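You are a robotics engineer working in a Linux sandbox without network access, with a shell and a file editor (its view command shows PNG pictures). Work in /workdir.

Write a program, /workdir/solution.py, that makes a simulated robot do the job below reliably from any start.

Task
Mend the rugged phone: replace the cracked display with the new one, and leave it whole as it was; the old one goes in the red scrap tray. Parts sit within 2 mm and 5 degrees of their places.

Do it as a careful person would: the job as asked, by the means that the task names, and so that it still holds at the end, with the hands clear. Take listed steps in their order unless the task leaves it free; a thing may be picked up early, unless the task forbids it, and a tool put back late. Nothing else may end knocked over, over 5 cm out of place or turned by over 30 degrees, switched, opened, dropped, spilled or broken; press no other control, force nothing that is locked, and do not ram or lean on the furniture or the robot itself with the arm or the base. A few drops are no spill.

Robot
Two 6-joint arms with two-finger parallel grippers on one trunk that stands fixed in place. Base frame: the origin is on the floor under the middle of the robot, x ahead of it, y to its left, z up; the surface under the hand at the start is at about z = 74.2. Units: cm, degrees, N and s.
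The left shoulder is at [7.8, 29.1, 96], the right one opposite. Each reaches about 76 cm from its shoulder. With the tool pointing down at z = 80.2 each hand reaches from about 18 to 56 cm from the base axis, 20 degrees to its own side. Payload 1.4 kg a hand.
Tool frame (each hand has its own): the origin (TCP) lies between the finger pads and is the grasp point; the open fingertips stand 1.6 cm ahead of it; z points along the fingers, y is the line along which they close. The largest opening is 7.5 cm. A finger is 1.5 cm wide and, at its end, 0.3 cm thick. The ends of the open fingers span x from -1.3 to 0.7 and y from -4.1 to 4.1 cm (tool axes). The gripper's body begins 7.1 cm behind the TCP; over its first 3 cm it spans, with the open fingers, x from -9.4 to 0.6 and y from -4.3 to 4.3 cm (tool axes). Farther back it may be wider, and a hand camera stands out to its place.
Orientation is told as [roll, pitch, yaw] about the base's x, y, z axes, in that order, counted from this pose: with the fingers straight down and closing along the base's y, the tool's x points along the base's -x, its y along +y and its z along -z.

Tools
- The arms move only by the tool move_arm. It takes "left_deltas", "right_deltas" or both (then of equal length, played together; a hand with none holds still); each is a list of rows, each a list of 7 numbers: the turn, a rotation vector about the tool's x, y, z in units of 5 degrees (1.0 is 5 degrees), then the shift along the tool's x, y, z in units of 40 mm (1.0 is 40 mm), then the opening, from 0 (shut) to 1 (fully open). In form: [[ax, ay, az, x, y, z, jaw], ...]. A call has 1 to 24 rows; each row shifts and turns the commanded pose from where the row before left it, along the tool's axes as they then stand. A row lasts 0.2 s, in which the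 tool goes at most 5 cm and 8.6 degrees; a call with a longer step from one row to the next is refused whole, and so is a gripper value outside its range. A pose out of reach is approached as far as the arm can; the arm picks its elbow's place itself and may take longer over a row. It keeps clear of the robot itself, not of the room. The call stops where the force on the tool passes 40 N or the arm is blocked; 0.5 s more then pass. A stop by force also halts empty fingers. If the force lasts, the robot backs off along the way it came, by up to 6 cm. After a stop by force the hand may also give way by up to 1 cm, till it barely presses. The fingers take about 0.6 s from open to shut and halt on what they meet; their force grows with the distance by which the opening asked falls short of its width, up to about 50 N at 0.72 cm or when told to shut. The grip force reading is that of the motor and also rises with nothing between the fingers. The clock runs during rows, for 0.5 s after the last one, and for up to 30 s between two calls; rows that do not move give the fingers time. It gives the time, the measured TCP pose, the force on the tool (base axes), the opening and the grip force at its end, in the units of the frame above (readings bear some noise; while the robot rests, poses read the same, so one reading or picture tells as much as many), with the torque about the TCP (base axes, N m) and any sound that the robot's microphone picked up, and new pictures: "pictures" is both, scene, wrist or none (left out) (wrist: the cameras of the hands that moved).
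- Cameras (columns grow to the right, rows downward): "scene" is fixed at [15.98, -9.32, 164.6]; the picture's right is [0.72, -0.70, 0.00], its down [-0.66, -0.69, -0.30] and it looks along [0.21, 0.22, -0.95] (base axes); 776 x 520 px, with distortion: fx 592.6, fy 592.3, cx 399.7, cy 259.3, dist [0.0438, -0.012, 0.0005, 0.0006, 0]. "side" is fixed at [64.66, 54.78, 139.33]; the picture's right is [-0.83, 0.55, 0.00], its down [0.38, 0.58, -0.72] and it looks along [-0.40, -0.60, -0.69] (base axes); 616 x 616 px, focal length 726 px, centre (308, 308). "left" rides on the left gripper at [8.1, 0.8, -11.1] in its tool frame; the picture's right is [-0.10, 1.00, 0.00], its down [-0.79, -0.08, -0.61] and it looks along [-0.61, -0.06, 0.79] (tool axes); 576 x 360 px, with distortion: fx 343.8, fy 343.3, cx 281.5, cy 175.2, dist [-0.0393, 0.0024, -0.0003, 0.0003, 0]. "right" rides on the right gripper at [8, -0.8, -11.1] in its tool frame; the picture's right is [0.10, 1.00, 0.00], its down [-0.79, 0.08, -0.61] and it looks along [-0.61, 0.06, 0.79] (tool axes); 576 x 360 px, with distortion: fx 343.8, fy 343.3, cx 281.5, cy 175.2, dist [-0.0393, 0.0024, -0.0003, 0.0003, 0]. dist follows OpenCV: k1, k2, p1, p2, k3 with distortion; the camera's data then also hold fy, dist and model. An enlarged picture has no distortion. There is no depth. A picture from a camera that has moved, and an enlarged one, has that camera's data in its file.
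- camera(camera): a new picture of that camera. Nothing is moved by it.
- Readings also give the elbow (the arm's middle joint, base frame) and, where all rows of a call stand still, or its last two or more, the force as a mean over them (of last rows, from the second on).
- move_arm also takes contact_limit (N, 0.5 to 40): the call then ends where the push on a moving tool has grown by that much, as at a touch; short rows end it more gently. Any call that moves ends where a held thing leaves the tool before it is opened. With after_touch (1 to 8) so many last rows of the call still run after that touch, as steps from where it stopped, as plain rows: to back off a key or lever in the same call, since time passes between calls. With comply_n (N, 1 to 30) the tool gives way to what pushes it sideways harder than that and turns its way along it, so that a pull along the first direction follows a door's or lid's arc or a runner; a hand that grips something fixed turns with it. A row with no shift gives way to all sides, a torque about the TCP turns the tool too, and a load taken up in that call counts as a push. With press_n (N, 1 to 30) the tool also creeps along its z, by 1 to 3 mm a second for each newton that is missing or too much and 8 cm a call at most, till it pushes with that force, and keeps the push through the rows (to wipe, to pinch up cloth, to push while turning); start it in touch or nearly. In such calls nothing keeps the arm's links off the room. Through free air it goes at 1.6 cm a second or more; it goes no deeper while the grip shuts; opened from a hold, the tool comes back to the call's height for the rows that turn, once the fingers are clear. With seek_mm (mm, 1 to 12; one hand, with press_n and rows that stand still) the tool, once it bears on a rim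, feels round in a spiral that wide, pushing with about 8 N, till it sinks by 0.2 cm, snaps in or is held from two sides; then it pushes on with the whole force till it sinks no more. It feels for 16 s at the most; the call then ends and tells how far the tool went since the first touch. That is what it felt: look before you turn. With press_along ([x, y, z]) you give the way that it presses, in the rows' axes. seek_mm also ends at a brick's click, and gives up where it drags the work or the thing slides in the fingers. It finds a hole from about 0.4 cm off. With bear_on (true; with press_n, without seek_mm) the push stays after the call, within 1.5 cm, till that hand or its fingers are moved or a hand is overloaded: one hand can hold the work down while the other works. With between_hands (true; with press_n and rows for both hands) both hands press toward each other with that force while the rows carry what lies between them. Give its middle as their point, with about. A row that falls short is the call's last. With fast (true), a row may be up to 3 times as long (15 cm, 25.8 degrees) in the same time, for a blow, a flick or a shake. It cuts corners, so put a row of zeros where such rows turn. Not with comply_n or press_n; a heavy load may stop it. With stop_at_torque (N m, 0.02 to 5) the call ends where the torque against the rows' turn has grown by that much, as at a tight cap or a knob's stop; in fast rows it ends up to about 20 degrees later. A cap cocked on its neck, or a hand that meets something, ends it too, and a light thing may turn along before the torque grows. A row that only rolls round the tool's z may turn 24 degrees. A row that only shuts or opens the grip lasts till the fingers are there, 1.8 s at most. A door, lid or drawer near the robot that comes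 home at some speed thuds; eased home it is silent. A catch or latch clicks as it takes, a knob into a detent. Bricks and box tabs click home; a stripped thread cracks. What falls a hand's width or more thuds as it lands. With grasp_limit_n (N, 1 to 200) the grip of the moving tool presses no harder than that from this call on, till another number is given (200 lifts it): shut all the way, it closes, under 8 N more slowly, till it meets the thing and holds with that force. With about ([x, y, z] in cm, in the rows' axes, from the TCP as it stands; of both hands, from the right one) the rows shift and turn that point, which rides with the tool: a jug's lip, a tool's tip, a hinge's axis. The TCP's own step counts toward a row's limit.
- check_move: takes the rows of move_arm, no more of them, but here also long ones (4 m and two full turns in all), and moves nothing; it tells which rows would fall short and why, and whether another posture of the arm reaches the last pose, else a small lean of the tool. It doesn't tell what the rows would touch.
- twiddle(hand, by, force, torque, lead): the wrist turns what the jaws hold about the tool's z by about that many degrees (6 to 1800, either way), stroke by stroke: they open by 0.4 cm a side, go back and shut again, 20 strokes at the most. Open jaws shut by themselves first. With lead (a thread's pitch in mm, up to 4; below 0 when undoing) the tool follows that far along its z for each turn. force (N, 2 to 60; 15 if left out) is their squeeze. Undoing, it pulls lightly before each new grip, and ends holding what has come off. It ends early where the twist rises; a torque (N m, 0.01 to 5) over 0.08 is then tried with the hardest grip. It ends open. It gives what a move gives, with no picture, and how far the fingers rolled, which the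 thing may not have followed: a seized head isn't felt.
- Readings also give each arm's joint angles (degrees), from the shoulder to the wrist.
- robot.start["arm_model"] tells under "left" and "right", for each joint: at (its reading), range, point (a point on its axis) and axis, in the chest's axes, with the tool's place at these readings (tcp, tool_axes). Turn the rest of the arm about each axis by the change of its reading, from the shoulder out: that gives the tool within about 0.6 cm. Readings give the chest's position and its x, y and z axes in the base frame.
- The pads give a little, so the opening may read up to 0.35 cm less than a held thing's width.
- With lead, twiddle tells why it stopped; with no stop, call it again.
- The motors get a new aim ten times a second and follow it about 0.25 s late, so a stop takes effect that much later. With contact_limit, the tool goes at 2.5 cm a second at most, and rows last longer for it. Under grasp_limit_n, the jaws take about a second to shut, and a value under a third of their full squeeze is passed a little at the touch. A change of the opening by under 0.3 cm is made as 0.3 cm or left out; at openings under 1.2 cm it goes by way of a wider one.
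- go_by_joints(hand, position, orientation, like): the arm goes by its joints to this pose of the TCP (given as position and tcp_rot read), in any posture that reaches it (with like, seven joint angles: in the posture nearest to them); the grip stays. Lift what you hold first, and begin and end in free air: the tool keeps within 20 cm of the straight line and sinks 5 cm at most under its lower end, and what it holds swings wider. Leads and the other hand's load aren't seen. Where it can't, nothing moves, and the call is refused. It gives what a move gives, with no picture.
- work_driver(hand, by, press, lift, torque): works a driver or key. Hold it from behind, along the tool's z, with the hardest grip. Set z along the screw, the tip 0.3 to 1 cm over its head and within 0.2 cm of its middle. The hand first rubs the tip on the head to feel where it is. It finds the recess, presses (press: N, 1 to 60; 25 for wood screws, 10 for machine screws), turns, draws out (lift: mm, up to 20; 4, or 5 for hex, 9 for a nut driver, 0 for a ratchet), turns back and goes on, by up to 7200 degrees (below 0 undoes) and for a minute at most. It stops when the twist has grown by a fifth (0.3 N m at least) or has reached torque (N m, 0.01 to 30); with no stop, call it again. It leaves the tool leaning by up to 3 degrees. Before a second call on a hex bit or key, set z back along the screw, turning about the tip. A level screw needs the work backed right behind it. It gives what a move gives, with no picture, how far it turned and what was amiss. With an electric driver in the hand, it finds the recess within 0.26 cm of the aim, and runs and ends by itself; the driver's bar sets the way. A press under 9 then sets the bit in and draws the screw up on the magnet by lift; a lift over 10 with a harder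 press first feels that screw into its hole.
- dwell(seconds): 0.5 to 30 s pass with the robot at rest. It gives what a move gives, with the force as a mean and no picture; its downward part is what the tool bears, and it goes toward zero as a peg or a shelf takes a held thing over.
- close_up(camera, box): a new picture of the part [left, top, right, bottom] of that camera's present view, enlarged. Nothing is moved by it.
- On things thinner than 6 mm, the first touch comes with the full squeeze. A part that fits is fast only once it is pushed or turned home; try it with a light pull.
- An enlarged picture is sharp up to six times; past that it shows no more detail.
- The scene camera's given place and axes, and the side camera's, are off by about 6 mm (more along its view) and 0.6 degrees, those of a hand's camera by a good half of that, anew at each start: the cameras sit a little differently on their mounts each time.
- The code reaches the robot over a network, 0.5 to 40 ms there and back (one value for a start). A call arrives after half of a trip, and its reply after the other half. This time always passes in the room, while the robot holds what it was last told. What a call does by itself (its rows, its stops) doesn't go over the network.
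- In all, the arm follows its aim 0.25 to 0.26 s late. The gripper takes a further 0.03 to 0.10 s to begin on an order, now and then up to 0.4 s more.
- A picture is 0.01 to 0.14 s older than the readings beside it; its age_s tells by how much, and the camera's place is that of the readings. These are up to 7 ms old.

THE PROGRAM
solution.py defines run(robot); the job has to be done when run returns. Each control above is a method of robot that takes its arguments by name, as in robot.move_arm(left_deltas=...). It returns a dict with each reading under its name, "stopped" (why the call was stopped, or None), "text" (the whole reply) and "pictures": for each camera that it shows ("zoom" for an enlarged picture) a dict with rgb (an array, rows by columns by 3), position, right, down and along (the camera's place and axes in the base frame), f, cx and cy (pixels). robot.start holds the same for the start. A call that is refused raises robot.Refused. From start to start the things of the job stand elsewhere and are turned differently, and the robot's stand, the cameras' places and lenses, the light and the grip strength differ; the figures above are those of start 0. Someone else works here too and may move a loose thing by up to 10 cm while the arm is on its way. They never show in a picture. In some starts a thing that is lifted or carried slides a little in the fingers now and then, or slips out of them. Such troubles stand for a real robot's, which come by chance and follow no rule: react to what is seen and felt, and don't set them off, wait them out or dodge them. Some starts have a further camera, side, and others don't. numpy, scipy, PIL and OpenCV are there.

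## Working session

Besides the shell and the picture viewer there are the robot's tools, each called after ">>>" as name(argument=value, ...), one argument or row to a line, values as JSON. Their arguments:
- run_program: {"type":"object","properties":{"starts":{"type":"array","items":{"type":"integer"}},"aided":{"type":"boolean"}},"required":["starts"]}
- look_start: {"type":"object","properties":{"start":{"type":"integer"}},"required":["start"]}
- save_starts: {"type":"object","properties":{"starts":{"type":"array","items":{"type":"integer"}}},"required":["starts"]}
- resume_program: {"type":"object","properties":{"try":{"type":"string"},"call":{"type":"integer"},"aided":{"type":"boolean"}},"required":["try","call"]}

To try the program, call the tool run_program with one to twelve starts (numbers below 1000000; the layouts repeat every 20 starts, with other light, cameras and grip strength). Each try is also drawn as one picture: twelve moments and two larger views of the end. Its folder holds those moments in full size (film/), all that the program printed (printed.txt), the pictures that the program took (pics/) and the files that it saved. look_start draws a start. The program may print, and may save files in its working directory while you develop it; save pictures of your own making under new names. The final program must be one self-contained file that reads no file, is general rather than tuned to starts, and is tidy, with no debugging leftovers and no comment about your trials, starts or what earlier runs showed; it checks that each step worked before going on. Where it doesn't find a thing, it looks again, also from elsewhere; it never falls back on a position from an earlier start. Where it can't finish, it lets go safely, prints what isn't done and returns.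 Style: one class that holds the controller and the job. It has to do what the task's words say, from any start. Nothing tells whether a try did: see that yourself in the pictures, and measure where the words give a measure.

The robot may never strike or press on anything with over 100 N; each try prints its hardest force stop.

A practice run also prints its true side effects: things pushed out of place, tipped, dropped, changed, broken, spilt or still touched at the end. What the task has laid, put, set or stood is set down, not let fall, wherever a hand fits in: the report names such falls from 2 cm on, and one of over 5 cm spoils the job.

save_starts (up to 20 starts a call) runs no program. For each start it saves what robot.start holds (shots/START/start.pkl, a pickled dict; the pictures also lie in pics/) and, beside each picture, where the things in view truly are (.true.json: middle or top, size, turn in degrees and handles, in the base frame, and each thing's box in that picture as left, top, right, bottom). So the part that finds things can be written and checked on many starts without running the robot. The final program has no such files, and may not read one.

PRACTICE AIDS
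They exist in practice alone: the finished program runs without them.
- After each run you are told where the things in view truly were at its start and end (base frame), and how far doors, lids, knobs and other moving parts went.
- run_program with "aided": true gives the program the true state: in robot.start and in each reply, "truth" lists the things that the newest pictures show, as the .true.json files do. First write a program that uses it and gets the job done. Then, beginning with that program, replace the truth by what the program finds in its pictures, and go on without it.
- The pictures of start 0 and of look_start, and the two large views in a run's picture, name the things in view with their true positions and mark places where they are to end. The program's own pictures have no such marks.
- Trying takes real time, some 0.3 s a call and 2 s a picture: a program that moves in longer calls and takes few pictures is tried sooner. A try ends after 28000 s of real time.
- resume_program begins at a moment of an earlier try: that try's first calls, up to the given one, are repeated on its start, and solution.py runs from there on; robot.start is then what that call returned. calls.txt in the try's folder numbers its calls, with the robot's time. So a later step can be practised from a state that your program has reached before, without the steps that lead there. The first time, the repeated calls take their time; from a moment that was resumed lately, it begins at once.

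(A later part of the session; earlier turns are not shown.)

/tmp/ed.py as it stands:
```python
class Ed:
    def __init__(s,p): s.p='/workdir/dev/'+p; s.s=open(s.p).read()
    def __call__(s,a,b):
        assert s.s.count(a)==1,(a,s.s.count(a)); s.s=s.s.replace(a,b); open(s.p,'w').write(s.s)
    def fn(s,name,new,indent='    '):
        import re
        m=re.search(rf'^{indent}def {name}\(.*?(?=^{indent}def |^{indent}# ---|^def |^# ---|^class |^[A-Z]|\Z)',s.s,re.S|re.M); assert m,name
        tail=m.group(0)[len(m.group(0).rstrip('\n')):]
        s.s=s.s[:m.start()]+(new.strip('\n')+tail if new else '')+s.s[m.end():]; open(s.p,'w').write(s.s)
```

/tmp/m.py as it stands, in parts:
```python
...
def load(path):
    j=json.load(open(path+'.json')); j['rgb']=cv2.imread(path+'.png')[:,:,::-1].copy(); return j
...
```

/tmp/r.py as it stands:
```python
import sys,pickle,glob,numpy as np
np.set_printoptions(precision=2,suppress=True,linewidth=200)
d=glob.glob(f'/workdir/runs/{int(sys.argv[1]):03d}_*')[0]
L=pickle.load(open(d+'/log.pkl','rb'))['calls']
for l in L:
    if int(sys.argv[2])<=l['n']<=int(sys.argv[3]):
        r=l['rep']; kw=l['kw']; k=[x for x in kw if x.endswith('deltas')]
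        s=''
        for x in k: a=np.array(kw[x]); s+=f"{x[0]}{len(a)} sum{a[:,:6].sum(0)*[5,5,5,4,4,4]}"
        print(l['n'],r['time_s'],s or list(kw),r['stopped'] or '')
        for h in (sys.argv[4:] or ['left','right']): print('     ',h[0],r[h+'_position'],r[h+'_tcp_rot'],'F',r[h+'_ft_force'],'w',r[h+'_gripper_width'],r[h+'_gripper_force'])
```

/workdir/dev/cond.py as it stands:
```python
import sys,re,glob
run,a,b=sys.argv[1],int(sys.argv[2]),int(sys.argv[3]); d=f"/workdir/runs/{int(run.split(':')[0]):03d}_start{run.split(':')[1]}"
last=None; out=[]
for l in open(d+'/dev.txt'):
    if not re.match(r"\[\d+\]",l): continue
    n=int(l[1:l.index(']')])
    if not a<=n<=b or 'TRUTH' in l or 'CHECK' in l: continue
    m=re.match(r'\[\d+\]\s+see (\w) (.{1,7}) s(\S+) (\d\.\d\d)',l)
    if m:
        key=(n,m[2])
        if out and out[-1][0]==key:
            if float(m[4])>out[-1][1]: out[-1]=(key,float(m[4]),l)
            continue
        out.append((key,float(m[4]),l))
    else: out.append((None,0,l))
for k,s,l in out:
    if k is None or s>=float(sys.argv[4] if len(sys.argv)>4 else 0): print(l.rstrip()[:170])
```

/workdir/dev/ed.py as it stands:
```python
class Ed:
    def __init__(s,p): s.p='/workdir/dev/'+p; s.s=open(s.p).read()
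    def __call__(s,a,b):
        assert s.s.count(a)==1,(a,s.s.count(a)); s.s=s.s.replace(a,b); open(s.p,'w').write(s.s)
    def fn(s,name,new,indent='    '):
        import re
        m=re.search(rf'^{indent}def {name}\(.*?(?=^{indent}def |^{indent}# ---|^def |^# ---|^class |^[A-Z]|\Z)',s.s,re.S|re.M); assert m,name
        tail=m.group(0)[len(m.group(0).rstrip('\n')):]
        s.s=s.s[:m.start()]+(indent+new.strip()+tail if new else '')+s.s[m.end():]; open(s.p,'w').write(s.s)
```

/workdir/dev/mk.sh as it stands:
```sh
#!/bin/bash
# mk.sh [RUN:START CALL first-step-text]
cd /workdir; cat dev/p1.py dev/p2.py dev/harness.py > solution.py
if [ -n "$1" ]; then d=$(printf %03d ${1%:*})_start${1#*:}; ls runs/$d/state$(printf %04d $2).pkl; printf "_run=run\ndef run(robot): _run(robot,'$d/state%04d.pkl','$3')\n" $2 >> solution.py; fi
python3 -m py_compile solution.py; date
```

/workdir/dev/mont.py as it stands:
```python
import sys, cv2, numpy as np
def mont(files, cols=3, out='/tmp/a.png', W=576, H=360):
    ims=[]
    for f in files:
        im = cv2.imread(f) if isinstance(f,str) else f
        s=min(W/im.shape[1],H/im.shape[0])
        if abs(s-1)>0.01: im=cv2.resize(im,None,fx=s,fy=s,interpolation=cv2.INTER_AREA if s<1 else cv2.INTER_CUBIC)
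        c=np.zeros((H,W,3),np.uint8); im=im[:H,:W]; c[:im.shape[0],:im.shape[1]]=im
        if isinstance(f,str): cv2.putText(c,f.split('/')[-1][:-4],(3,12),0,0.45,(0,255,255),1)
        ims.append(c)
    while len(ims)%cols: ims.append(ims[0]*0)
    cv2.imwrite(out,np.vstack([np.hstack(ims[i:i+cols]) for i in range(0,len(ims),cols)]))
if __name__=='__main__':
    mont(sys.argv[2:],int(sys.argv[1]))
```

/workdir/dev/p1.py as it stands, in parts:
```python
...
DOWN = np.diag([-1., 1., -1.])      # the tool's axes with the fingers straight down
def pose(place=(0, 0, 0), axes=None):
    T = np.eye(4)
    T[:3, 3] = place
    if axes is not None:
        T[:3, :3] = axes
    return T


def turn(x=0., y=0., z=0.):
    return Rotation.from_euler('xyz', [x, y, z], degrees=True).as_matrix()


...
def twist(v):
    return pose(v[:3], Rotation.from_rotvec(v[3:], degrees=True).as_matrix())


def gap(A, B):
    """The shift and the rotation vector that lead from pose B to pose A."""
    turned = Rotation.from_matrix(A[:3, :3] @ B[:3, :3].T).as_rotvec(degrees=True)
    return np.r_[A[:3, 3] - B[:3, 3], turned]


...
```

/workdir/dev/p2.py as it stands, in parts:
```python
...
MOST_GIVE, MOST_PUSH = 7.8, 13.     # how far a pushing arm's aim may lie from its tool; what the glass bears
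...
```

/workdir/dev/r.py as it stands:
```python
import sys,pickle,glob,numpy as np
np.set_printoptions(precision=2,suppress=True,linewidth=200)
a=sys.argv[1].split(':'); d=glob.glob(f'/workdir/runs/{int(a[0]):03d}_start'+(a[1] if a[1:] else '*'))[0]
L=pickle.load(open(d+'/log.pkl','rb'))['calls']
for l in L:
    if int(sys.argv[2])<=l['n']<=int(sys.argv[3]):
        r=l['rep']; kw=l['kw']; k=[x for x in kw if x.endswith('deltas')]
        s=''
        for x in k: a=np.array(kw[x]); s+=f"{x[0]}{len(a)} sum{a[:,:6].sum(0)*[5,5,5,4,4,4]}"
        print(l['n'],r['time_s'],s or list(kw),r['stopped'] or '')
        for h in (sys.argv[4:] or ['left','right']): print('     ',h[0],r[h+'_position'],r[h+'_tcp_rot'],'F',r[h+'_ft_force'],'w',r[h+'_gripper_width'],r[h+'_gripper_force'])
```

```bash
cd /workdir; python3 dev/r.py 78:184 117 128 | cut -c1-200; python3 dev/r.py 78:184 160 175 right | cut -c1-200; grep -n "blocked" -B3 -A3 runs/078_start190/dev.txt | cut -c1-200; python3 dev/r.py 78:183 672 681 left | cut -c1-200;  python3 dev/r.py 78:183 762 768 left | cut -c1-200
```

```text
117 178.4 l3 sum[-0.  0.  0.  0.  0.  0.] 
      l [44.46, 9.33, 78.49] [-1.6, -1.0, -0.3] F [-0.6, -0.1, -0.4] w 6.54 21.1
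      r [26.51, -35.68, 93.08] [1.5, -1.5, -5.1] F [-2.2, 1.5, -0.4] w 0.0 41.6
118 183.7 r24 sum[ -10.26  -79.08 -136.7   -17.63   12.38   26.86] 
      l [44.48, 9.33, 78.5] [-1.6, -1.0, -0.3] F [-0.8, 0.7, -0.3] w 6.54 22.0
      r [38.99, -0.03, 82.31] [-58.4, -17.4, 156.4] F [-2.7, -1.5, 2.2] w 0.0 41.5
119 184.5 ['hand', 'position', 'orientation', 'like'] 
      l [44.48, 9.33, 78.5] [-1.6, -1.0, -0.3] F [-0.6, 1.6, -0.8] w 6.54 21.8
      r [38.99, 0.09, 82.47] [-58.8, -16.9, 157.1] F [-2.2, -1.7, 1.4] w 0.0 42.0
120 186.6 r8 sum[ 0.18  1.07  0.65  0.22 -0.14  9.12] 
      l [44.48, 9.33, 78.5] [-1.6, -1.0, -0.3] F [-0.5, -0.1, -0.2] w 6.54 21.6
      r [41.13, 7.97, 78.49] [-59.1, -16.3, 157.6] F [-2.1, -2.8, 2.4] w 0.0 41.4
121 187.4 ['hand', 'position', 'orientation', 'like'] 
      l [44.48, 9.33, 78.5] [-1.6, -1.0, -0.3] F [-0.5, 0.1, -0.3] w 6.54 21.9
      r [41.48, 8.12, 79.43] [-60.1, -15.7, 157.5] F [1.7, 0.1, -2.8] w 0.0 41.2
122 189.8 r9 sum[-2.53 -1.54  0.83  1.08  5.53  2.47] 
      l [44.48, 9.34, 78.5] [-1.6, -1.1, -0.3] F [-1.6, 0.3, 0.7] w 6.54 21.4
      r [41.87, 8.66, 76.97] [-62.7, -15.0, 158.9] F [-2.3, -1.5, 4.9] w 0.0 41.4
124 192.4 r8 sum[-9.84  0.82  7.07 -0.07  6.16 -0.26] stopped in row 8 (right hand): the arm was blocked (hand on something outside); the commanded pose is now the measured one
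      l [44.47, 9.32, 78.47] [-1.6, -1.0, -0.3] F [0.4, -0.4, 0.1] w 6.54 21.6
      r [41.79, 8.75, 77.0] [-62.7, -15.0, 159.0] F [-0.8, -0.1, 0.9] w 0.0 41.2
125 193.1 ['hand', 'position', 'orientation', 'like'] 
      l [44.47, 9.31, 78.47] [-1.6, -1.0, -0.3] F [0.8, -0.1, 0.3] w 6.54 21.2
      r [41.81, 8.78, 77.05] [-62.8, -14.9, 159.0] F [-0.3, -0.2, 0.8] w 0.0 41.8
126 193.9 ['hand', 'position', 'orientation', 'like'] 
      l [44.47, 9.31, 78.47] [-1.6, -1.0, -0.3] F [0.6, -0.2, 0.4] w 6.54 21.7
      r [41.82, 8.76, 77.09] [-62.8, -14.9, 159.0] F [-0.4, -0.2, 0.8] w 0.0 41.4
127 195.2 l3 sum[0. 0. 0. 0. 0. 0.] 
      l [44.46, 9.3, 78.47] [-1.6, -1.0, -0.3] F [-0.1, 0.1, -0.5] w 7.49 0.1
      r [41.82, 8.76, 77.09] [-62.9, -14.9, 159.0] F [-0.1, -0.3, 0.3] w 0.0 41.7
128 195.9 r1 sum[ 0.5  -0.07 -0.27 -0.02 -0.46 -0.05] 
      l [44.46, 9.3, 78.47] [-1.6, -1.0, -0.3] F [-0.5, 0.0, 1.0] w 7.49 0.1
      r [41.82, 8.78, 77.11] [-62.9, -14.9, 159.0] F [0.1, 0.0, -0.5] w 0.0 41.6
160 257.8 r24 sum[  -8.54  -76.38 -141.65  -19.     11.26   26.21] 
      r [39.22, 0.75, 83.33] [-56.4, -13.4, 158.7] F [-2.0, -0.8, 1.3] w 0.0 41.0
161 258.5 ['hand', 'position', 'orientation', 'like'] 
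      r [39.2, 0.8, 83.34] [-56.5, -13.3, 158.9] F [-3.0, -2.5, 2.7] w 0.0 41.4
162 260.4 r7 sum[ 0.73  1.13  0.31  0.31 -0.4   9.13] 
      r [41.17, 8.35, 78.8] [-56.5, -12.9, 159.4] F [-1.8, -3.1, 1.8] w 0.0 42.0
163 261.2 ['hand', 'position', 'orientation', 'like'] 
      r [41.53, 8.43, 79.6] [-57.5, -12.5, 159.2] F [1.3, 1.1, -2.1] w 0.0 41.4
164 263.6 r9 sum[-2.37 -1.05  0.73  0.94  5.41  2.74] 
      r [41.92, 8.86, 77.05] [-59.5, -11.4, 159.7] F [-3.7, -2.9, 4.9] w 0.0 41.7
166 264.3 r1 sum[ 2.32  0.34 -1.41 -0.23 -1.97 -0.64] 
      r [41.93, 8.95, 77.13] [-59.7, -11.4, 159.8] F [-1.0, 0.5, -0.4] w 0.0 41.5
167 267.3 r12 sum[ -1.83  -0.59   0.83  -0.91  -1.16 -12.06] 
      r [39.69, -0.13, 84.29] [-58.2, -12.2, 159.1] F [1.0, 2.5, -1.9] w 0.0 41.5
168 272.6 r24 sum[  7.59  81.22 139.3   19.47  -9.95 -25.13] 
      r [26.38, -35.69, 92.82] [1.5, -1.7, -5.1] F [-2.9, 1.7, -1.1] w 0.0 41.5
169 273.3 ['hand', 'position', 'orientation', 'like'] 
      r [26.35, -35.68, 92.87] [1.5, -1.5, -5.2] F [-2.9, 0.6, -1.3] w 0.0 41.8
170 275.1 l6 sum[ 0.91 -1.76 -0.05 -0.69 -0.44 -3.72] 
      r [26.37, -35.69, 92.89] [1.5, -1.3, -5.2] F [-2.3, 1.2, -1.3] w 0.0 41.7
173 280.2 l14 sum[-0.61  0.48  0.14 15.06 11.47  1.67] 
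      r [26.42, -35.71, 92.93] [1.4, -1.4, -5.3] F [-2.7, 0.6, -1.3] w 0.0 41.9
174 280.9 ['hand', 'position', 'orientation', 'like'] 
      r [26.44, -35.71, 92.94] [1.4, -1.4, -5.3] F [-2.4, 0.5, -0.8] w 0.0 41.8
45-[116]    see l fixture s0 0.89 slack[-0.12 -0.06 -0.17 -0.02 -0.29 -0.03]
46-[116]    see l orange  s0 0.95
47-[120]   grasp orange bumper w=6.55 lean 12 held [-0.03 -0.    0.02 -0.18  0.26 -0.  ]
48:[128] STOPPED stopped in row 8 (right hand): the arm was blocked (hand on something outside); the commanded pose is now the measured one
49:[130] TROUBLE in command stopped in row 8 (right hand): the arm was blocked (hand on something outside); the commanded pose is now the measured one
50-[143]   plan_pull orange bumper at -0.2 lean 12 hold 2.3 strength 8.8 q [  33.   54.  122.  -58.   49. -100.] apart 2.5
51-[146]    see r fixture s6 0.94 slack[ 0.58  1.43 -1.35 -0.37 -1.42  6.55]
52-[148]    see r fixture s1.2 0.93 slack[-0.21 -0.05  0.15  0.08 -0.18  0.16]
672 760.5 l2 sum[ 0.06 -1.12 -0.12 -0.31  0.02  0.42] 
      l [38.06, 9.63, 78.95] [2.6, -0.3, -2.4] F [-2.1, 0.9, 5.5] w 5.04 0.0
673 761.4 l2 sum[-0.54  0.34 -0.01  0.18  0.15  0.88] 
      l [38.05, 9.63, 78.91] [2.7, -0.3, -2.4] F [-1.6, 2.0, 9.2] w 5.04 0.0
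674 762.3 l2 sum[-0.54  0.34 -0.01  0.2   0.15  0.88] 
      l [38.07, 9.68, 78.87] [2.7, -0.3, -2.4] F [-1.8, 0.7, 13.9] w 5.04 0.2
675 763.3 l2 sum[-0.54  0.34 -0.01  0.21  0.15  0.88] 
      l [38.08, 9.69, 78.83] [2.7, -0.3, -2.4] F [-1.4, 1.0, 17.8] w 5.04 0.1
676 764.2 l2 sum[-0.54  0.33 -0.01  0.22  0.16  0.87] 
      l [38.09, 9.73, 78.8] [2.8, -0.3, -2.3] F [-0.4, 0.2, 21.4] w 5.04 0.1
677 765.1 l2 sum[-0.54  0.33 -0.    0.24  0.16  0.87] 
      l [37.98, 9.74, 78.73] [2.8, -0.2, -2.4] F [0.2, -0.6, 25.0] w 5.04 0.0
678 766.1 l2 sum[-0.54  0.33  0.    0.25  0.16  0.86] 
      l [37.86, 9.79, 78.63] [2.9, 0.0, -2.4] F [0.7, -0.2, 29.3] w 5.04 0.1
679 767.0 l2 sum[-0.54  0.33  0.    0.26  0.16  0.86] 
      l [37.7, 9.86, 78.23] [3.2, 0.5, -2.4] F [1.5, -0.1, 32.5] w 5.04 0.1
680 768.0 l2 sum[ 4.21 -2.49  0.09 -1.48 -1.   -7.24] 
      l [38.05, 9.6, 78.97] [2.5, -0.3, -2.5] F [0.7, 0.0, 5.1] w 5.04 0.0
681 769.5 l5 sum[ 1.67 -2.84 -0.05 -1.11 -0.4  -4.36] 
      l [38.1, 9.63, 81.07] [2.5, -0.3, -2.4] F [0.4, 0.7, -0.9] w 5.04 0.0
762 845.0 l4 sum[-2.56  4.88 -0.84  1.6   0.74  2.88] 
      l [38.0, 9.64, 78.97] [2.3, -0.1, -2.5] F [-2.3, 0.7, 5.1] w 5.02 0.1
763 846.0 l2 sum[-0.07 -1.14 -0.08 -0.32  0.07  0.46] 
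      l [38.04, 9.65, 78.95] [2.4, -0.2, -2.5] F [-0.7, 1.4, 5.1] w 5.02 0.1
764 846.9 l2 sum[-0.55  0.33 -0.01  0.18  0.15  0.88] 
      l [38.04, 9.66, 78.91] [2.5, -0.3, -2.5] F [-1.2, 0.7, 10.2] w 5.02 0.1
765 847.9 l2 sum[-0.55  0.33 -0.01  0.2   0.16  0.88] 
      l [38.02, 9.65, 78.87] [2.5, -0.3, -2.5] F [0.0, -1.2, 14.6] w 5.02 0.0
766 848.8 l2 sum[-0.55  0.33 -0.01  0.21  0.16  0.87] 
      l [38.03, 9.7, 78.82] [2.5, -0.2, -2.5] F [0.8, -0.1, 17.5] w 5.02 0.2
767 849.7 l2 sum[-0.55  0.33 -0.    0.22  0.16  0.87] 
      l [38.07, 9.69, 78.71] [2.5, -0.3, -2.4] F [1.2, 0.2, 23.4] w 5.02 0.1
768 850.7 l2 sum[ 3.14 -2.37 -0.04 -1.19 -0.8  -5.12] 
      l [38.07, 9.64, 78.88] [2.2, -0.4, -2.5] F [-0.2, -0.8, 3.9] w 5.02 0.5
```

```bash
cd /workdir; rm -f /tmp/a.png; python3 dev/dv.py 78:183 1 3 718 723 746 751 755 770; ls runs/078_start183/ | grep -v '^v0' | head -30
```

```text
calls.txt
dev.txt
film
film.png
log.pkl
pics
printed.txt
solution.py
state0000.pkl
state0006.pkl
state0010.pkl
state0016.pkl
state0023.pkl
state0033.pkl
state0087.pkl
state0147.pkl
state0206.pkl
state0231.pkl
state0261.pkl
state0309.pkl
state0536.pkl
state0595.pkl
state0631.pkl
state0770.pkl
state0857.pkl
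state0955.pkl
```

View /tmp/a.png

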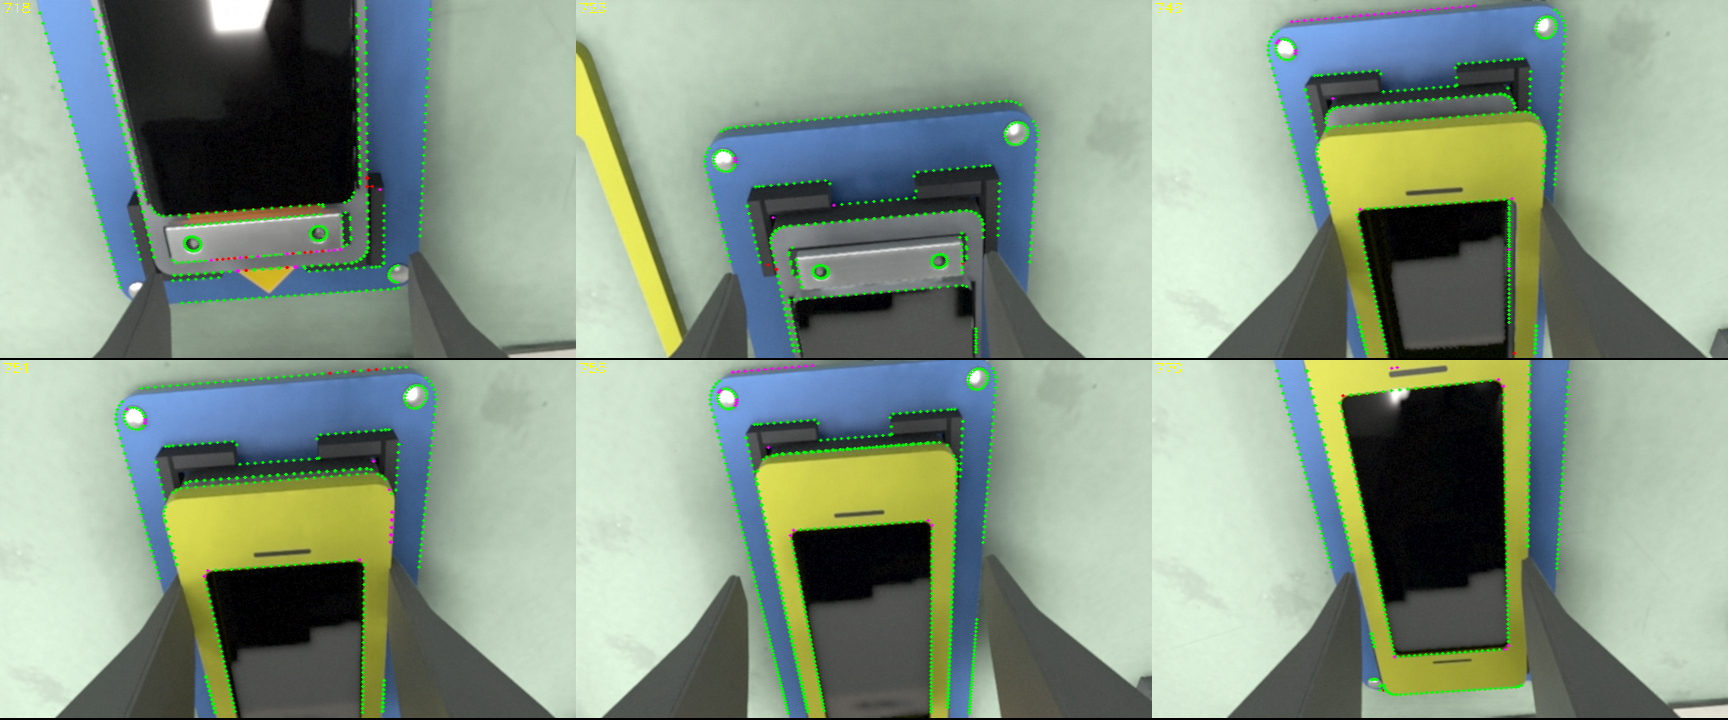

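```bash
cd /workdir; cat > /tmp/hp.py <<'E'
import sys,pickle,glob,numpy as np
exec(open('/workdir/dev/p1.py').read())
np.set_printoptions(precision=2,suppress=True,linewidth=200)
out=[]
for d in sorted(glob.glob('/workdir/runs/07[2568]_start*')):
    L=pickle.load(open(d+'/log.pkl','rb'))['calls']
    for i,l in enumerate(L):
        kw=l['kw']
        if 'right_deltas' in kw and 'left_deltas' not in kw and l['rep'].get('right_gripper_width',9)<.3 and 'time_s' in l['rep'] and i and L[i-1]['n']!=l['n']-1 and len(kw['right_deltas'])<=10:
            a=np.array(kw['right_deltas']); p=L[i-1]['rep']
            if 'right_position' not in p or p['right_position'][2]>78.3: continue
            s=a[:,:6].sum(0)*[5,5,5,4,4,4]
            if np.linalg.norm(s[3:])<3.5: continue
            out.append((np.linalg.norm(s[3:]),np.linalg.norm(s[:3]),d[-12:],l['n'],len(a),bool(l['rep']['stopped']),l['rep']['right_ft_force'],np.round(l['rep']['right_joint angles'])))
print(len(out))
for k in (0,1):
    print('by',k)
    for o in sorted(out,key=lambda o:-o[k])[:16]: print('%.2f %.1f'%o[:2],*o[2:])
print([o for o in out if o[5]])
E
python3 /tmp/hp.py
```

```text
34
by 0
6.48 12.1 076_start175 183 8 False [-0.1, -1.1, 6.7] [ 49.  43.   0. 131. -45.  88. -99.]
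6.39 12.0 072_start156 189 8 False [0.0, 0.3, 7.4] [ 53.  45.   0. 122. -40.  86. -99.]
6.36 11.9 072_start155 182 8 False [1.0, -0.9, 8.7] [  47.   43.    0.  130.  -45.   82. -104.]
6.32 11.6 075_start164 178 8 False [0.8, 0.8, 6.6] [ 52.  46.   0. 122. -39.  84. -97.]
6.30 11.9 072_start155 121 8 False [0.9, 0.5, 7.9] [ 38.  43.   0. 127. -39.  83.  96.]
6.30 11.4 078_start184 224 8 False [-0.5, -0.3, 9.2] [ 65.  48.   0. 109. -23. 123. -40.]
6.26 11.4 072_start149 194 8 False [1.0, 1.1, 6.7] [  56.   49.    0.  112.  -34.   85. -101.]
6.24 11.8 076_start175 124 8 False [-0.6, 0.6, 7.6] [ 36.  44.   0. 126. -39.  78.  98.]
6.24 11.1 072_start148 175 8 False [-0.4, 0.6, 6.1] [ 56.  50.   0. 111. -34.  88. -96.]
6.22 13.4 078_start190 172 8 False [0.3, -0.8, 7.9] [ 31.  56.   0. 122. -60.  45. -96.]
6.20 11.3 076_start189 189 8 False [0.6, 2.6, 6.0] [  57.   49.    0.  112.  -35.   85. -100.]
6.18 12.2 075_start166 122 8 False [0.4, 0.3, 7.1] [ 44.  48.   0. 121. -46.  62. -96.]
6.17 12.1 078_start184 124 8 True [-0.8, -0.1, 0.9] [ 42.  51.   0. 121. -51.  60. -90.]
6.16 10.8 078_start209 184 8 False [0.8, 1.4, 5.4] [  55.   50.    0.  108.  -30.   86. -100.]
6.15 13.0 078_start190 128 8 True [-0.2, -0.9, 1.1] [ 31.  55.   0. 122. -60.  47. -95.]
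6.14 13.3 076_start170 129 8 False [0.6, -0.3, 7.1] [ 31.  54.   0. 121. -54.  47. -97.]
by 1
6.22 13.4 078_start190 172 8 False [0.3, -0.8, 7.9] [ 31.  56.   0. 122. -60.  45. -96.]
6.14 13.3 076_start170 129 8 False [0.6, -0.3, 7.1] [ 31.  54.   0. 121. -54.  47. -97.]
6.15 13.0 078_start190 128 8 True [-0.2, -0.9, 1.1] [ 31.  55.   0. 122. -60.  47. -95.]
6.18 12.2 075_start166 122 8 False [0.4, 0.3, 7.1] [ 44.  48.   0. 121. -46.  62. -96.]
6.17 12.1 078_start184 124 8 True [-0.8, -0.1, 0.9] [ 42.  51.   0. 121. -51.  60. -90.]
6.48 12.1 076_start175 183 8 False [-0.1, -1.1, 6.7] [ 49.  43.   0. 131. -45.  88. -99.]
6.39 12.0 072_start156 189 8 False [0.0, 0.3, 7.4] [ 53.  45.   0. 122. -40.  86. -99.]
6.30 11.9 072_start155 121 8 False [0.9, 0.5, 7.9] [ 38.  43.   0. 127. -39.  83.  96.]
6.10 11.9 075_start164 118 8 False [-0.2, 0.0, 6.4] [ 43.  50.   0. 120. -47.  61. -92.]
6.36 11.9 072_start155 182 8 False [1.0, -0.9, 8.7] [  47.   43.    0.  130.  -45.   82. -104.]
6.24 11.8 076_start175 124 8 False [-0.6, 0.6, 7.6] [ 36.  44.   0. 126. -39.  78.  98.]
6.04 11.7 072_start156 131 8 False [0.3, -0.6, 6.9] [ 43.  49.   0. 120. -44.  62. -98.]
6.06 11.7 078_start209 123 8 False [-0.1, 0.1, 4.6] [  48.   52.    0.  110.  -38.   65. -101.]
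6.07 11.6 072_start149 132 8 False [1.4, 1.4, 4.9] [ 48.  52.   0. 110. -37.  64. -98.]
6.32 11.6 075_start164 178 8 False [0.8, 0.8, 6.6] [ 52.  46.   0. 122. -39.  84. -97.]
6.13 11.6 072_start148 116 8 False [-0.5, -0.5, 5.8] [ 49.  51.   0. 111. -38.  69. -97.]
[(np.float64(6.16748533121191), np.float64(12.148963466657461), '078_start184', 124, 8, True, [-0.8, -0.1, 0.9], array([ 42.,  51.,   0., 121., -51.,  60., -90.])), (np.float64(6.148717901853023), np.float64(12.972469227710546), '078_start190', 128, 8, True, [-0.2, -0.9, 1.1], array([ 31.,  55.,   0., 122., -60.,  47., -95.]))]
```

```bash
cd /workdir; cat > /tmp/hp.py <<'E'
import sys,pickle,glob,numpy as np
exec(open('/workdir/dev/p1.py').read())
np.set_printoptions(precision=2,suppress=True,linewidth=200)
out=[]
for d in sorted(glob.glob('/workdir/runs/07[2568]_start*')):
    L=pickle.load(open(d+'/log.pkl','rb'))['calls']; aim=None; prev=None
    for l in L:
        kw=l['kw']; r=l['rep']
        if 'right_position' not in r: continue
        if kw.get('hand')=='right': aim=pose(kw['position'],turn(*kw['orientation'])@DOWN)
        elif 'right_deltas' in kw and aim is not None:
            for row in kw['right_deltas']: aim=aim@twist(np.r_[np.array(row[3:6])*4,np.array(row[:3])*5])
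            rr=prev if r['stopped'] else r
            e=gap(aim,pose(rr['right_position'],turn(*rr['right_tcp_rot'])@DOWN))
            if np.linalg.norm(e[:3])>5: out.append((np.linalg.norm(e[:3]),np.linalg.norm(e[3:]),d[-12:],l['n'],len(kw['right_deltas']),(r['stopped'] or '')[:50],r['right_ft_force']))
        prev=r
print(len(out))
for k in (0,1):
    print('by',k)
    for o in sorted(out,key=lambda o:-o[k])[:14]: print('%.2f %.1f'%o[:2],*o[2:])
print([o for o in out if o[5]])
E
python3 /tmp/hp.py
```

```text
113
by 0
22.62 2.1 072_start158 283 17 stopped in row 7 (right hand): the held thing left [0.3, 1.1, -0.7]
11.97 3.5 076_start179 168 11  [-0.9, -0.6, -2.9]
11.10 2.8 075_start159 187 11  [1.0, -1.2, -2.6]
9.41 0.1 076_start170 187 11  [-0.2, -0.3, -1.8]
7.79 14.5 078_start184 124 8 stopped in row 8 (right hand): the arm was blocked [-0.8, -0.1, 0.9]
7.78 15.6 078_start190 128 8 stopped in row 8 (right hand): the arm was blocked [-0.2, -0.9, 1.1]
7.64 11.8 072_start152 186 8  [1.8, 1.4, 6.5]
7.61 12.2 076_start173 118 8  [0.6, 0.3, 5.0]
7.59 13.8 075_start163 126 8  [0.2, -0.3, 6.9]
7.59 12.2 072_start153 124 8  [0.5, 0.6, 5.2]
7.58 11.7 076_start172 182 8  [0.7, 1.3, 5.2]
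7.58 13.3 075_start164 178 8  [0.8, 0.8, 6.6]
7.58 13.1 072_start148 116 8  [-0.5, -0.5, 5.8]
7.58 13.1 078_start188 120 8  [0.4, 0.3, 5.6]
by 1
7.78 15.6 078_start190 128 8 stopped in row 8 (right hand): the arm was blocked [-0.2, -0.9, 1.1]
7.46 15.2 078_start190 172 8  [0.3, -0.8, 7.9]
7.44 14.9 072_start158 124 8  [-1.1, 0.1, 6.8]
7.46 14.9 076_start170 129 8  [0.6, -0.3, 7.1]
7.49 14.8 072_start147 126 8  [0.3, 0.8, 8.0]
7.45 14.7 075_start147 116 8  [0.7, 0.3, 7.1]
7.49 14.7 075_start167 126 8  [0.9, 0.8, 7.2]
7.79 14.5 078_start184 124 8 stopped in row 8 (right hand): the arm was blocked [-0.8, -0.1, 0.9]
7.44 14.3 075_start162 115 8  [-0.2, 0.7, 8.3]
7.41 14.2 078_start182 119 8  [1.3, 1.8, 6.9]
7.48 14.2 075_start159 126 8  [0.6, 1.3, 6.9]
7.57 14.0 072_start151 111 8  [1.5, 0.4, 6.1]
7.48 14.0 078_start181 132 8  [0.9, 1.3, 7.3]
7.52 13.9 075_start164 118 8  [-0.2, 0.0, 6.4]
[(np.float64(22.623144368932152), np.float64(2.084743894484092), '072_start158', 283, 17, 'stopped in row 7 (right hand): the held thing left', [0.3, 1.1, -0.7]), (np.float64(7.789367479276033), np.float64(14.46871240746005), '078_start184', 124, 8, 'stopped in row 8 (right hand): the arm was blocked', [-0.8, -0.1, 0.9]), (np.float64(7.784395551601192), np.float64(15.559816717651158), '078_start190', 128, 8, 'stopped in row 8 (right hand): the arm was blocked', [-0.2, -0.9, 1.1])]
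```

```bash
cd /workdir; cat runs/072_start147/printed.txt | cut -c1-1500; ls runs/072_start147/state*; cat dev/harness.py; cat dev/e60.py
```

```text
0 ok ; 6 ok ; 10 right ok ; 16 left ok ; 23 ok ; 29 grey bumper ok ; 91 orange bumper ok ; 143 bezel ok ; 199 near bracket ok ; 227 far bracket ok ; 254 cracked display ok ; 294 new display ok ; 332 far bracket ok ; 370 near bracket ok ; 408 bezel ok ; Trouble: stopped in row 2 (left hand): the arm was blocked; the commanded pose is now the measured one.
Trouble: the orange bumper does not go into its seat.
Trouble: the orange bumper was not where it had been.
Trouble: the orange bumper is nowhere to be seen.
Trouble: the orange bumper was not where it had been.
Trouble: the orange bumper was not where it had been.
Trouble: the orange bumper was not where it had been.
Trouble: the orange bumper was not where it had been.
Trouble: the orange bumper was not where it had been.
459 orange bumper FAILED 8; 1030 ok ; Not done: fit the orange bumper, fit the grey bumper.
calls 1035 t 1133.7
runs/072_start147/state0000.pkl
runs/072_start147/state0006.pkl
runs/072_start147/state0010.pkl
runs/072_start147/state0016.pkl
runs/072_start147/state0023.pkl
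runs/072_start147/state0029.pkl
runs/072_start147/state0091.pkl
runs/072_start147/state0143.pkl
runs/072_start147/state0199.pkl
runs/072_start147/state0227.pkl
runs/072_start147/state0254.pkl
runs/072_start147/state0294.pkl
runs/072_start147/state0332.pkl
runs/072_start147/state0370.pkl
runs/072_start147/state0408.pkl
runs/072_start147/state0459.pkl
runs/072_start147/state1030.pkl

# ---- development harness
import pickle, os, time as _time, traceback
np.set_printoptions(precision=2,suppress=True,linewidth=170)
class Proxy:
    def __init__(s,robot,n0=0): s._r=robot; s.n=n0; s.start=robot.start; s.Refused=robot.Refused; s.log=[]; s.pic=None; s.truth=[]
    def __getattr__(s,k):
        f=getattr(s._r,k)
        def g(**kw):
            s.n+=1; cut=k=='move_arm' and inject(kw); r=f(**kw)
            if cut: r=dict(r,stopped='INJECTED DROP')
            if 'truth' in r: s.truth=r['truth']
            if k=='close_up' and 'truth' in r and PROXY[1].astray: tell_truth(r['truth'])
            if k in('camera','close_up'):
                p=r['pictures']['zoom' if k=='close_up' else kw['camera']]; cv2.imwrite(f'v{s.n:04d}.png',p['rgb'][:,:,::-1]); s.pic=(s.n,kw['camera'],{a:b for a,b in p.items() if a!='rgb'})
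            elif k!='check_move':
                s.log.append(dict(n=s.n,kw=kw,rep={a:b for a,b in r.items() if a not in('pictures','truth','text')}))
                if 'heard' in r['text']: note('HEARD',r['text'].split('heard:')[1].strip()[:60])
                if r['stopped']: note('STOPPED',r['stopped'])
                if 'out of reach' in r['text']: note('REACH',r['text'].split('out of reach')[1][20:170])
            elif 'would fall short' in r['text']: note('CHECK',r['text'][:200].replace('\n',' '))
            return r
        return g
DROP=dict(on=False,seed=0,at=None,only=None)
def inject(kw):
    m=PROXY[1]
    for h in HOME:
        if h+'_deltas' in kw and DROP['at'] is not None and m.on(h) and m.on(h)[0] not in m.snapped and len(kw[h+'_deltas'])>3:
            n=m.on(h)[0]; rows=kw[h+'_deltas']; T=m.aim[h]; off=inv(m.reading(h))@m.where(n); d=lambda T:np.linalg.norm((T@off)[:2,3]-m.seat(n)[:2,3])
            d0=d(m.reading(h)); ds=[]
            for row in rows: T=T@twist(np.r_[np.array(row[3:6])*4,np.array(row[:3])*5]); ds.append(d(T))
            hit=[i for i,x in enumerate(ds) if (x-DROP['at'])*(d0-DROP['at'])<0 and abs(ds[-1]-d0)>3 or DROP['at']<0 and d0<1 and i==2 and m.where(n)[2,3]>m.seat(n)[2,3]+(.9 if n in SNAP_FITS else -1)]
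            if hit:
                i=max(hit[0]-1,0); del rows[i+3:]
                for row in rows[i:]: row[6]=min(1,(width_of(n)+.6)/7.5)
                note('DROP',n,f"at {DROP['at']:.1f}"); DROP['at']=None; return True
def truth_of(m,n):
    ts=[t for t in m.robot.truth if ('bracket' if 'bracket' in n else n) in t['name']]
    if not ts: return ''
    t=min(ts,key=lambda t:np.linalg.norm(np.array(t['centre'][:2])-m.where(n)[:2,3])); return f"TRUE {t['centre']} {t['foot_top_z']} t{t['tilt']}"
def tell_truth(truth):
    m=PROXY[1]; key={'cracked display':'cracked','new display':'new display','bezel':'bezel'}
    things=truth if isinstance(truth,list) else truth.get('things',[])
    for n in m.astray:
        for t in things:
            if key.get(n,n.split()[1] if 'bracket' in n else n) in t.get('name',''):
                s=f"{t.get('centre')} yaw {t.get('yaw')} tilt {t.get('tilt')}"
                if DROP.get(n)!=s: DROP[n]=s; note('   TRUTH',n,s)
_track=track; TRACKS=[]; PROXY=[]; LOG=open('dev.txt','w')
def note(*a): print(f'[{PROXY[0].n}]',*a,file=LOG,flush=True)
def strip(scene): return {k:dict(on=v['on'],pose=v['pose'],w=None) for k,v in scene.items()}
def track(view,scene,names,spreads,search=0):
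    before=strip(scene); r=_track(view,scene,names,spreads,search); m=PROXY[1]
    TRACKS.append(dict(looks={k:[i for i,l in enumerate(THINGS[k]['looks']) if l is t['shape']] for k,t in m.things.items()},astray=set(m.astray),pic=PROXY[0].pic,before=before,after=strip(scene),names=names,spreads=spreads,search=search,r=r,w={h:m.opening(h) for h in m.arm}))
    note('   see',view['camera'][0],names[0][:7],f's{search:g}',f'{r:.2f}',*[f"{k[:5]}{gap(inv(before[k]['pose'])@scene[k]['pose'],np.eye(4))}" for k in spreads if k!='body' and spreads[k][0]>.01]); return r
def snapshot(m):
    pickle.dump({k:v for k,v in m.__dict__.items() if k not in('robot','reply','arm','steps')},open(f'state{m.robot.n:04d}.pkl','wb'))
def wrap(name,after=None):
    f=getattr(Mender,name)
    def g(m,*a,**k):
        n=m.robot.n
        try: r=f(m,*a,**k)
        except RuntimeError as e:
            if not hasattr(e,'told'): note('TROUBLE in',name,e); e.told=1
            raise
        if after:
            s=after(m,r,*a)
            if s: note(' ',name,s)
        return r
    setattr(Mender,name,g)
def xyh(T): return np.array([*T[:3,3],heading(T)])
wrap('grasp',lambda m,r,h,n,G:f"{n} w={m.opening(h)} lean {np.degrees(np.arcsin(G[0,2])):.0f} held {gap(G@m.things[n]['pose'],np.eye(4))}")
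wrap('grip',lambda m,r,h,o,*a:f'w={m.opening(h)}' if m.part and 0<o<width_of(m.part)-.9 and not m.holds(h,m.part) else '')
wrap('lay',lambda m,r,h,n,T:f'{n} {xyh(T)} -> {xyh(m.where(n))}')
wrap('seek',lambda m,r,h,n,*a:f'{n} {xyh(m.where(n))} tilt {Rotation.from_matrix(m.where(n)[:3,:3]).as_euler("xyz",degrees=True)[:2]}')
wrap('drag',lambda m,r,h,n:n)
wrap('lose',lambda m,r,n:f'{n} {xyh(m.where(n))}')
wrap('calibrate',lambda m,r,h:f'{h} {m.in_camera[h][:3,3]}')
wrap('hold_down',lambda m,r,w:f"tip {apply(inv(m.where('body'))@m.tool('right'),[0,0,1.6])} want {apply(inv(m.where('body'))@w[2],[0,0,1.6])} F {m.reply['right_ft_force']}")
wrap('lower',lambda m,r,h,z:' '.join(f'{n} {m.off_seat(n)}' for n in m.on(h)))
wrap('sits',lambda m,r,n,*a:f'{n} {r} {m.off_seat(n)} {np.array(a)} {truth_of(m,n)}')
wrap('feel',lambda m,r,n:f'{n} {m.off_seat(n)} hold {m.things[n]["pose"][:3,3]} {truth_of(m,n)}')
wrap('align',lambda m,r,n,s,*a:f"{n} {s} -> {m.off_seat(n)[:2]-m.slant('left')[:2]*(m.off_seat(n)[2]-PARTS[n]['entry'])}")
wrap('press',lambda m,r,n,f:f"{n} {n in m.snapped} {m.off_seat(n)}")
wrap('measure_hold',lambda m,r,n:f"{n} {gap(m.things[n]['pose'],np.eye(4))[:3]}")
wrap('plan_pull',lambda m,r,n:f"{n} at {r[0][0,3]:.1f} lean {np.degrees(np.arcsin(r[0][0,2])):.0f} hold {apply(inv(m.where('body'))@r[1][2],[0,0,1.6])[0]:.1f} strength {m.strength(m.posture('right',r[1][2])):.1f} q {m.posture('right',r[1][2]).round()} apart {clearance(extents(r[1][2],hand_pieces('right',0)),extents(m.where(n)@r[0],hand_pieces('left',6.5))):.1f}")
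for _n in('command','glide','see_phone','expect','find_room','pull_off','check_seat','fit','park','take','mount','remove'): wrap(_n)
_persist=Mender.persist
def persist(m,step,*a):
    snapshot(m); note('=====',step.__name__ if step.__name__!='g' else '',*a,f't={m.reply["time_s"]:.0f}'); n=m.robot.n
    if STOP and STOP(step,a,m): raise SystemExit
    if DROP['on'] and a and a[0] in PARTS and (not DROP['only'] or any(k in a[0] for k in DROP['only'])):
        rng=np.random.default_rng([DROP['seed'],int(abs(m.where('tray')[0,3])*1000),list(PARTS).index(a[0]),len(m.on('body')),a[0] in m.on('body')]); DROP['at']=rng.uniform(-1,21 if 'crack' in a[0] else 10)
    else: DROP['at']=None
    r=_persist(m,step,*a); print(n,*a,'ok' if r else 'FAILED',m.attempt or '',end='; '); return r
Mender.persist=persist; STOP=None
def begin(robot,state=None,n0=0):
    if state: n0=int(state[-8:-4])
    p=Proxy(robot,n0); m=Mender(p); PROXY[:]=[p,m]
    if state:
        m.__dict__.update(pickle.load(open('/workdir/runs/'+state,'rb')))
        for k,t in m.things.items(): t['shape']=THINGS[k]['looks'][THINGS[k].get('seated',0) if t['on']=='body' else 0]
    return m
def finish(m): pickle.dump(dict(calls=m.robot.log,tracks=TRACKS),open('log.pkl','wb'))
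def run(robot,state=None,first=None):
    m=begin(robot,state)
    if first:
        steps=m.steps(); i=[k for k,s in enumerate(steps) if first in s[0]][0]; m.steps=lambda:steps[i:]
    try: m.mend()
    except SystemExit: pass
    finally: finish(m); print('calls',m.robot.n,'t',m.reply['time_s'])
wrap('inspect',lambda m,r,n,t:f'{n} {r:.2f} {xyh(m.where(n))}')
OFF={}
_park=Mender.park
def park(m,hand,name,near,suits):
    if name not in OFF: return _park(m,hand,name,near,suits)
    x,dy,yaw=OFF.pop(name); T=flat(x,m.where('fixture')[1,3]+dy,BENCH-.1,yaw)
    try: m.lay(hand,name,T)
    except RuntimeError as e: note('OFFMAT lay',e); m.astray.discard(name)
    m.put(name,'bench',flat(x,T[1,3]-8,BENCH,0)); m.spot[name]=m.where(name); note('OFFMAT',name,xyh(T))
Mender.park=park
wrap('stand_up',lambda m,r,n:f'{n} {xyh(m.where(n))}'); wrap('check_upright')
from ed import Ed
e=Ed('p2.py')
e("""    'grey bumper': dict(BUMPER, looks=[bumper_shape('grey', -1)], seat=pose([-6.65, 0, 2.25])),
    'orange bumper': dict(BUMPER, looks=[bumper_shape('orange', 1)], seat=pose([6.65, 0, 2.25])),
""","""    'grey bumper': dict(BUMPER, seat=pose([-6.65, 0, 2.25]), looks=[bumper_shape('grey', -1)],
                        fallen=fallen_shape('grey', -1), righting=(35, -30)),
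    'orange bumper': dict(BUMPER, seat=pose([6.65, 0, 2.25]), looks=[bumper_shape('orange', 1)],
                          fallen=fallen_shape('orange', 1), righting=(-30, 35)),
""")
e("""# sway                  how far off it may lie on the phone
""","""# sway                  how far off it may lie on the phone
# fallen, righting      its shape when it has fallen over, and the leans with which it is then taken and set down
""")
e("""        looks = sorted(THINGS[name]['looks'], key=lambda shape: shape is not thing['shape'])
""","""        looks = [thing['shape']] + [shape for shape in THINGS[name]['looks'] if shape is not thing['shape']]
""")
e("""        return self.locate(view, [name], spread, search, .6 - .04 * min(self.attempt, 4) * (search < 1))
""","""        share = self.locate(view, [name], spread, search, .6 - .04 * min(self.attempt, 4) * (search < 1))
        if search > 1 and 'fallen' in THINGS[name] and not self.has_fallen(name):
            self.check_upright(view, name, share)
        return share

    def check_upright(self, view, name, share):
        \"\"\"Make sure that a bumper, which matches a picture by this share, does not match far better fallen over.\"\"\"
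        upright = self.things[name]
        self.things[name] = dict(upright, shape=THINGS[name]['fallen'])
        if self.match(view, [name], {name: [1, 1, .5, 2, 2, 5]}, 2, max(.8, share + .15)):
            self.astray.add(name)
            raise RuntimeError(f'the {name} has fallen over')
        self.things[name] = upright
""")
e("""    def seat(self, name):
""","""    def has_fallen(self, name):
        return self.things[name]['shape'] is THINGS[name].get('fallen')

    def seat(self, name):
""")
e("""    # ------------------------------------------------------------ snap fits
""","""    def stand_up(self, name):
        \"\"\"Take a fallen bumper with the hand leaning one way and set it down with the hand leaning the other way,
        from where it rocks upright. If the hand has no room to lean so, move it as it lies to where it has.\"\"\"
        def roomy(T):
            return self.bend('left', T) and clearance(extents(T, hand_pieces('left', 7.5)[4:]), others) > .5

        others = np.concatenate([extents(self.where(each), box_of(each)) for each in self.things if each != name])
        taking, leaving = (grasp_pose(name, lean) for lean in PARTS[name]['righting'])
        T, near = self.where(name), apply(self.where('fixture'), [-2, 13, 0])[:2]
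        if roomy(T @ taking) and self.can_reach('left', T @ taking):
            self.grasp('left', name, taking)
            self.lift('left', 1.3, .4)
            self.put(name, 'left', self.tool('left') @ inv(leaving))
            self.park('left', name, near, lambda T: roomy(T @ leaving))
        else:
            self.take('left', name, T)
            self.park('left', name, near, lambda T: roomy(pose([1, 0, -.5]) @ T @ taking) and roomy(T @ taking))

    # ------------------------------------------------------------ snap fits
""")
e("""        if name in self.astray and self.things[name]['on'] == 'bench':
            self.seek(""","""        if self.has_fallen(name):
            self.stand_up(name)
        elif name in self.astray and self.things[name]['on'] == 'bench':
            self.seek(""")
e.fn('press','''
    def press(self, name, most):
        """Push down harder and harder until the part snaps in, or the force reads more than most."""
        q = self.joints('left')
        for force in range(8, 49, 4):
            if name not in self.snapped and self.reply['left_ft_force'][2] < most:
                self.command('left', [pushing(self.arm['left'], q, [0, 0, -force])] * 2)
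        self.relax('left')
''')
e("self.press(name, 40)","self.press(name, 31)")
e("self.press(name, 32)","self.press(name, 27)")
e("""        slid = .05 if 'bumper' in name else .2      # the fingers hide what would tell a bumper's distance
        if not (self.match(view, [name], {name: [slid, .05, slid, .3, .3, .3]}, .4, .65)
""","""        slid, least = (.05, .52) if 'bumper' in name else (.2, .65)     # the fingers hide a bumper's sides
        if not (self.match(view, [name], {name: [slid, .05, slid, .3, .3, .3]}, .4, least)
""")
```

```bash
cd /workdir/dev; cp p1.py p1_078.py; cp p2.py p2_078.py; cat > e61.py <<'E'
from ed import Ed
e=Ed('p2.py')
e("MOST_GIVE, MOST_PUSH = 7.8, 13.     #","MOST_GIVE, MOST_PUSH = 7.65, 13.    #")
E
PYTHONPATH=. python3 e61.py; cd ..; python3 dev/cond.py 72:147 700 1035 2 | cut -c1-160 | tail -30; dev/mk.sh 72:147 1030 "fit the orange"
```

```text
[752]   inspect orange bumper 0.00 [57.01 29.23 74.4   2.1 ]
[764]   inspect orange bumper 0.00 [57.53 37.1  74.29 11.11]
[815] TROUBLE in seek the orange bumper is nowhere to be seen
[825]   inspect orange bumper 0.62 [57.5  37.03 74.28  7.63]
[825]   seek orange bumper [57.5  37.03 74.28  7.63] tilt [-1.31  6.79]
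[855]   grasp orange bumper w=6.33 lean 22 held [-0.13  0.    0.23 -0.89  0.21 -0.  ]
[867]   lose orange bumper [54.94 27.35 74.2  -0.09]
[867] TROUBLE in expect the orange bumper was not where it had been
[882]   inspect orange bumper 0.63 [55.14 27.38 74.29 -0.16]
[882]   seek orange bumper [55.14 27.38 74.29 -0.16] tilt [0.7  6.72]
[896]   grasp orange bumper w=6.36 lean 17 held [-0.06  0.    0.35 -0.1  -0.2  -0.  ]
[908]   lose orange bumper [54.94 27.44 74.2   0.04]
[908] TROUBLE in expect the orange bumper was not where it had been
[927]   inspect orange bumper 0.63 [54.99 27.43 74.3  -0.  ]
[927]   seek orange bumper [54.99 27.43 74.3  -0.  ] tilt [1.09 6.32]
[944]   grasp orange bumper w=6.36 lean 16 held [ 0.17  0.    0.47 -0.18  0.25 -0.  ]
[956]   lay orange bumper [35.4  16.   74.2   0.06] -> [35.07 16.1  74.32 -0.28]
[960]   lose orange bumper [35.07 16.1  74.2  -0.28]
[960] TROUBLE in expect the orange bumper was not where it had been
[971]   inspect orange bumper 0.61 [35.05 16.26 74.27  2.32]
[971]   seek orange bumper [35.05 16.26 74.27  2.32] tilt [ 5.7  -0.88]
[976]   lose orange bumper [35.05 16.26 74.2   2.32]
[976] TROUBLE in expect the orange bumper was not where it had been
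[988]   inspect orange bumper 0.60 [35.16 16.2  74.56  0.13]
[988]   seek orange bumper [35.16 16.2  74.56  0.13] tilt [-0.15  6.97]
[1002]   grasp orange bumper w=6.36 lean 7 held [-0.14 -0.    0.3   0.03  0.35 -0.  ]
[1026]   lay orange bumper [51.6  31.   74.2   0.06] -> [51.61 31.02 74.69  0.2 ]
[1030]   lose orange bumper [51.61 31.02 74.2   0.2 ]
[1030] TROUBLE in expect the orange bumper was not where it had been
[1030] ===== withdraw t=1127
runs/072_start147/state1030.pkl
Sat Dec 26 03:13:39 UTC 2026
```

>>> resume_program(
  try="072_start147",
  call=1030,
)

```text
start 147: the program ran to its end; ended at 1364 s after 164 calls; force stops 0; side effects: none; picture: runs/079_start147/film.png
truly, at the start (base frame, cm): rugged phone body middle [48.0, 4.5, 76.3], turned -90.0 degrees; new display middle [45.5, 20.0, 75.5], turned -59.0 degrees; phone bezel middle [48.0, 4.5, 77.0], turned -90.0 degrees; orange bumper middle [54.6, 4.5, 77.1], turned -90.0 degrees; grey bumper middle [41.4, 4.5, 77.1], turned -90.0 degrees; cracked display middle [48.0, 4.5, 76.8], turned -90.0 degrees; scrap top [48.0, -18.0, 74.6], turned -90.0 degrees; screen rest middle [45.5, 20.0, 74.7], turned -62.0 degrees; red scrap tray middle [48.0, -18.0, 75.4], turned -90.0 degrees; purple cloth middle [46.8, -43.2, 75.5], its own corners [[50.0, -36.5, 74.2], [43.7, -41.9, 74.1], [41.2, -53.6, 74.1], [57.6, -42.1, 74.1]], 25% lying open; leaflet middle [72.8, 1.8, 87.5], turned -104.0 degrees
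truly, at the end (base frame, cm): rugged phone body middle [47.8, 21.0, 74.9], turned -96.0 degrees; new display middle [43.5, 11.6, 74.4], turned -90.0 degrees; display bracket middle [53.7, 20.3, 75.5], turned -97.0 degrees; phone bezel middle [47.3, 19.6, 75.9], turned -107.0 degrees; orange bumper middle [56.5, 28.8, 74.9], turned -90.0 degrees; grey bumper middle [27.8, 22.6, 75.0], turned -90.0 degrees; cracked display middle [47.8, 21.0, 75.4], turned -96.0 degrees; scrap top [48.6, -18.9, 74.6], turned -89.0 degrees; purple cloth middle [46.8, -43.2, 75.5], its own corners [[50.0, -36.5, 74.2], [43.7, -41.9, 74.1], [41.2, -53.6, 74.1], [57.6, -42.1, 74.1]], 25% lying open; red scrap tray middle [48.6, -18.9, 75.4], turned -89.0 degrees; screen rest middle [44.8, 16.1, 74.7], turned -90.0 degrees
Trouble: there is no room for the orange bumper.
Trouble: there is no room for the orange bumper.
Trouble: there is no room for the orange bumper.
Trouble: the phone does not look as expected to the left hand.
Trouble: the phone does not look as expected to the left hand.
Trouble: the phone does not look as expected to the left hand.
Trouble: the phone does not look as expected to the left hand.
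Trouble: the phone does not look as expected to the left hand.
Trouble: the phone does not look as expected to the left hand.
1030 orange bumper FAILED 8; 1189 ok ; Not done: fit the orange bumper, fit the grey bumper.
calls 1194 t 1364.2
```

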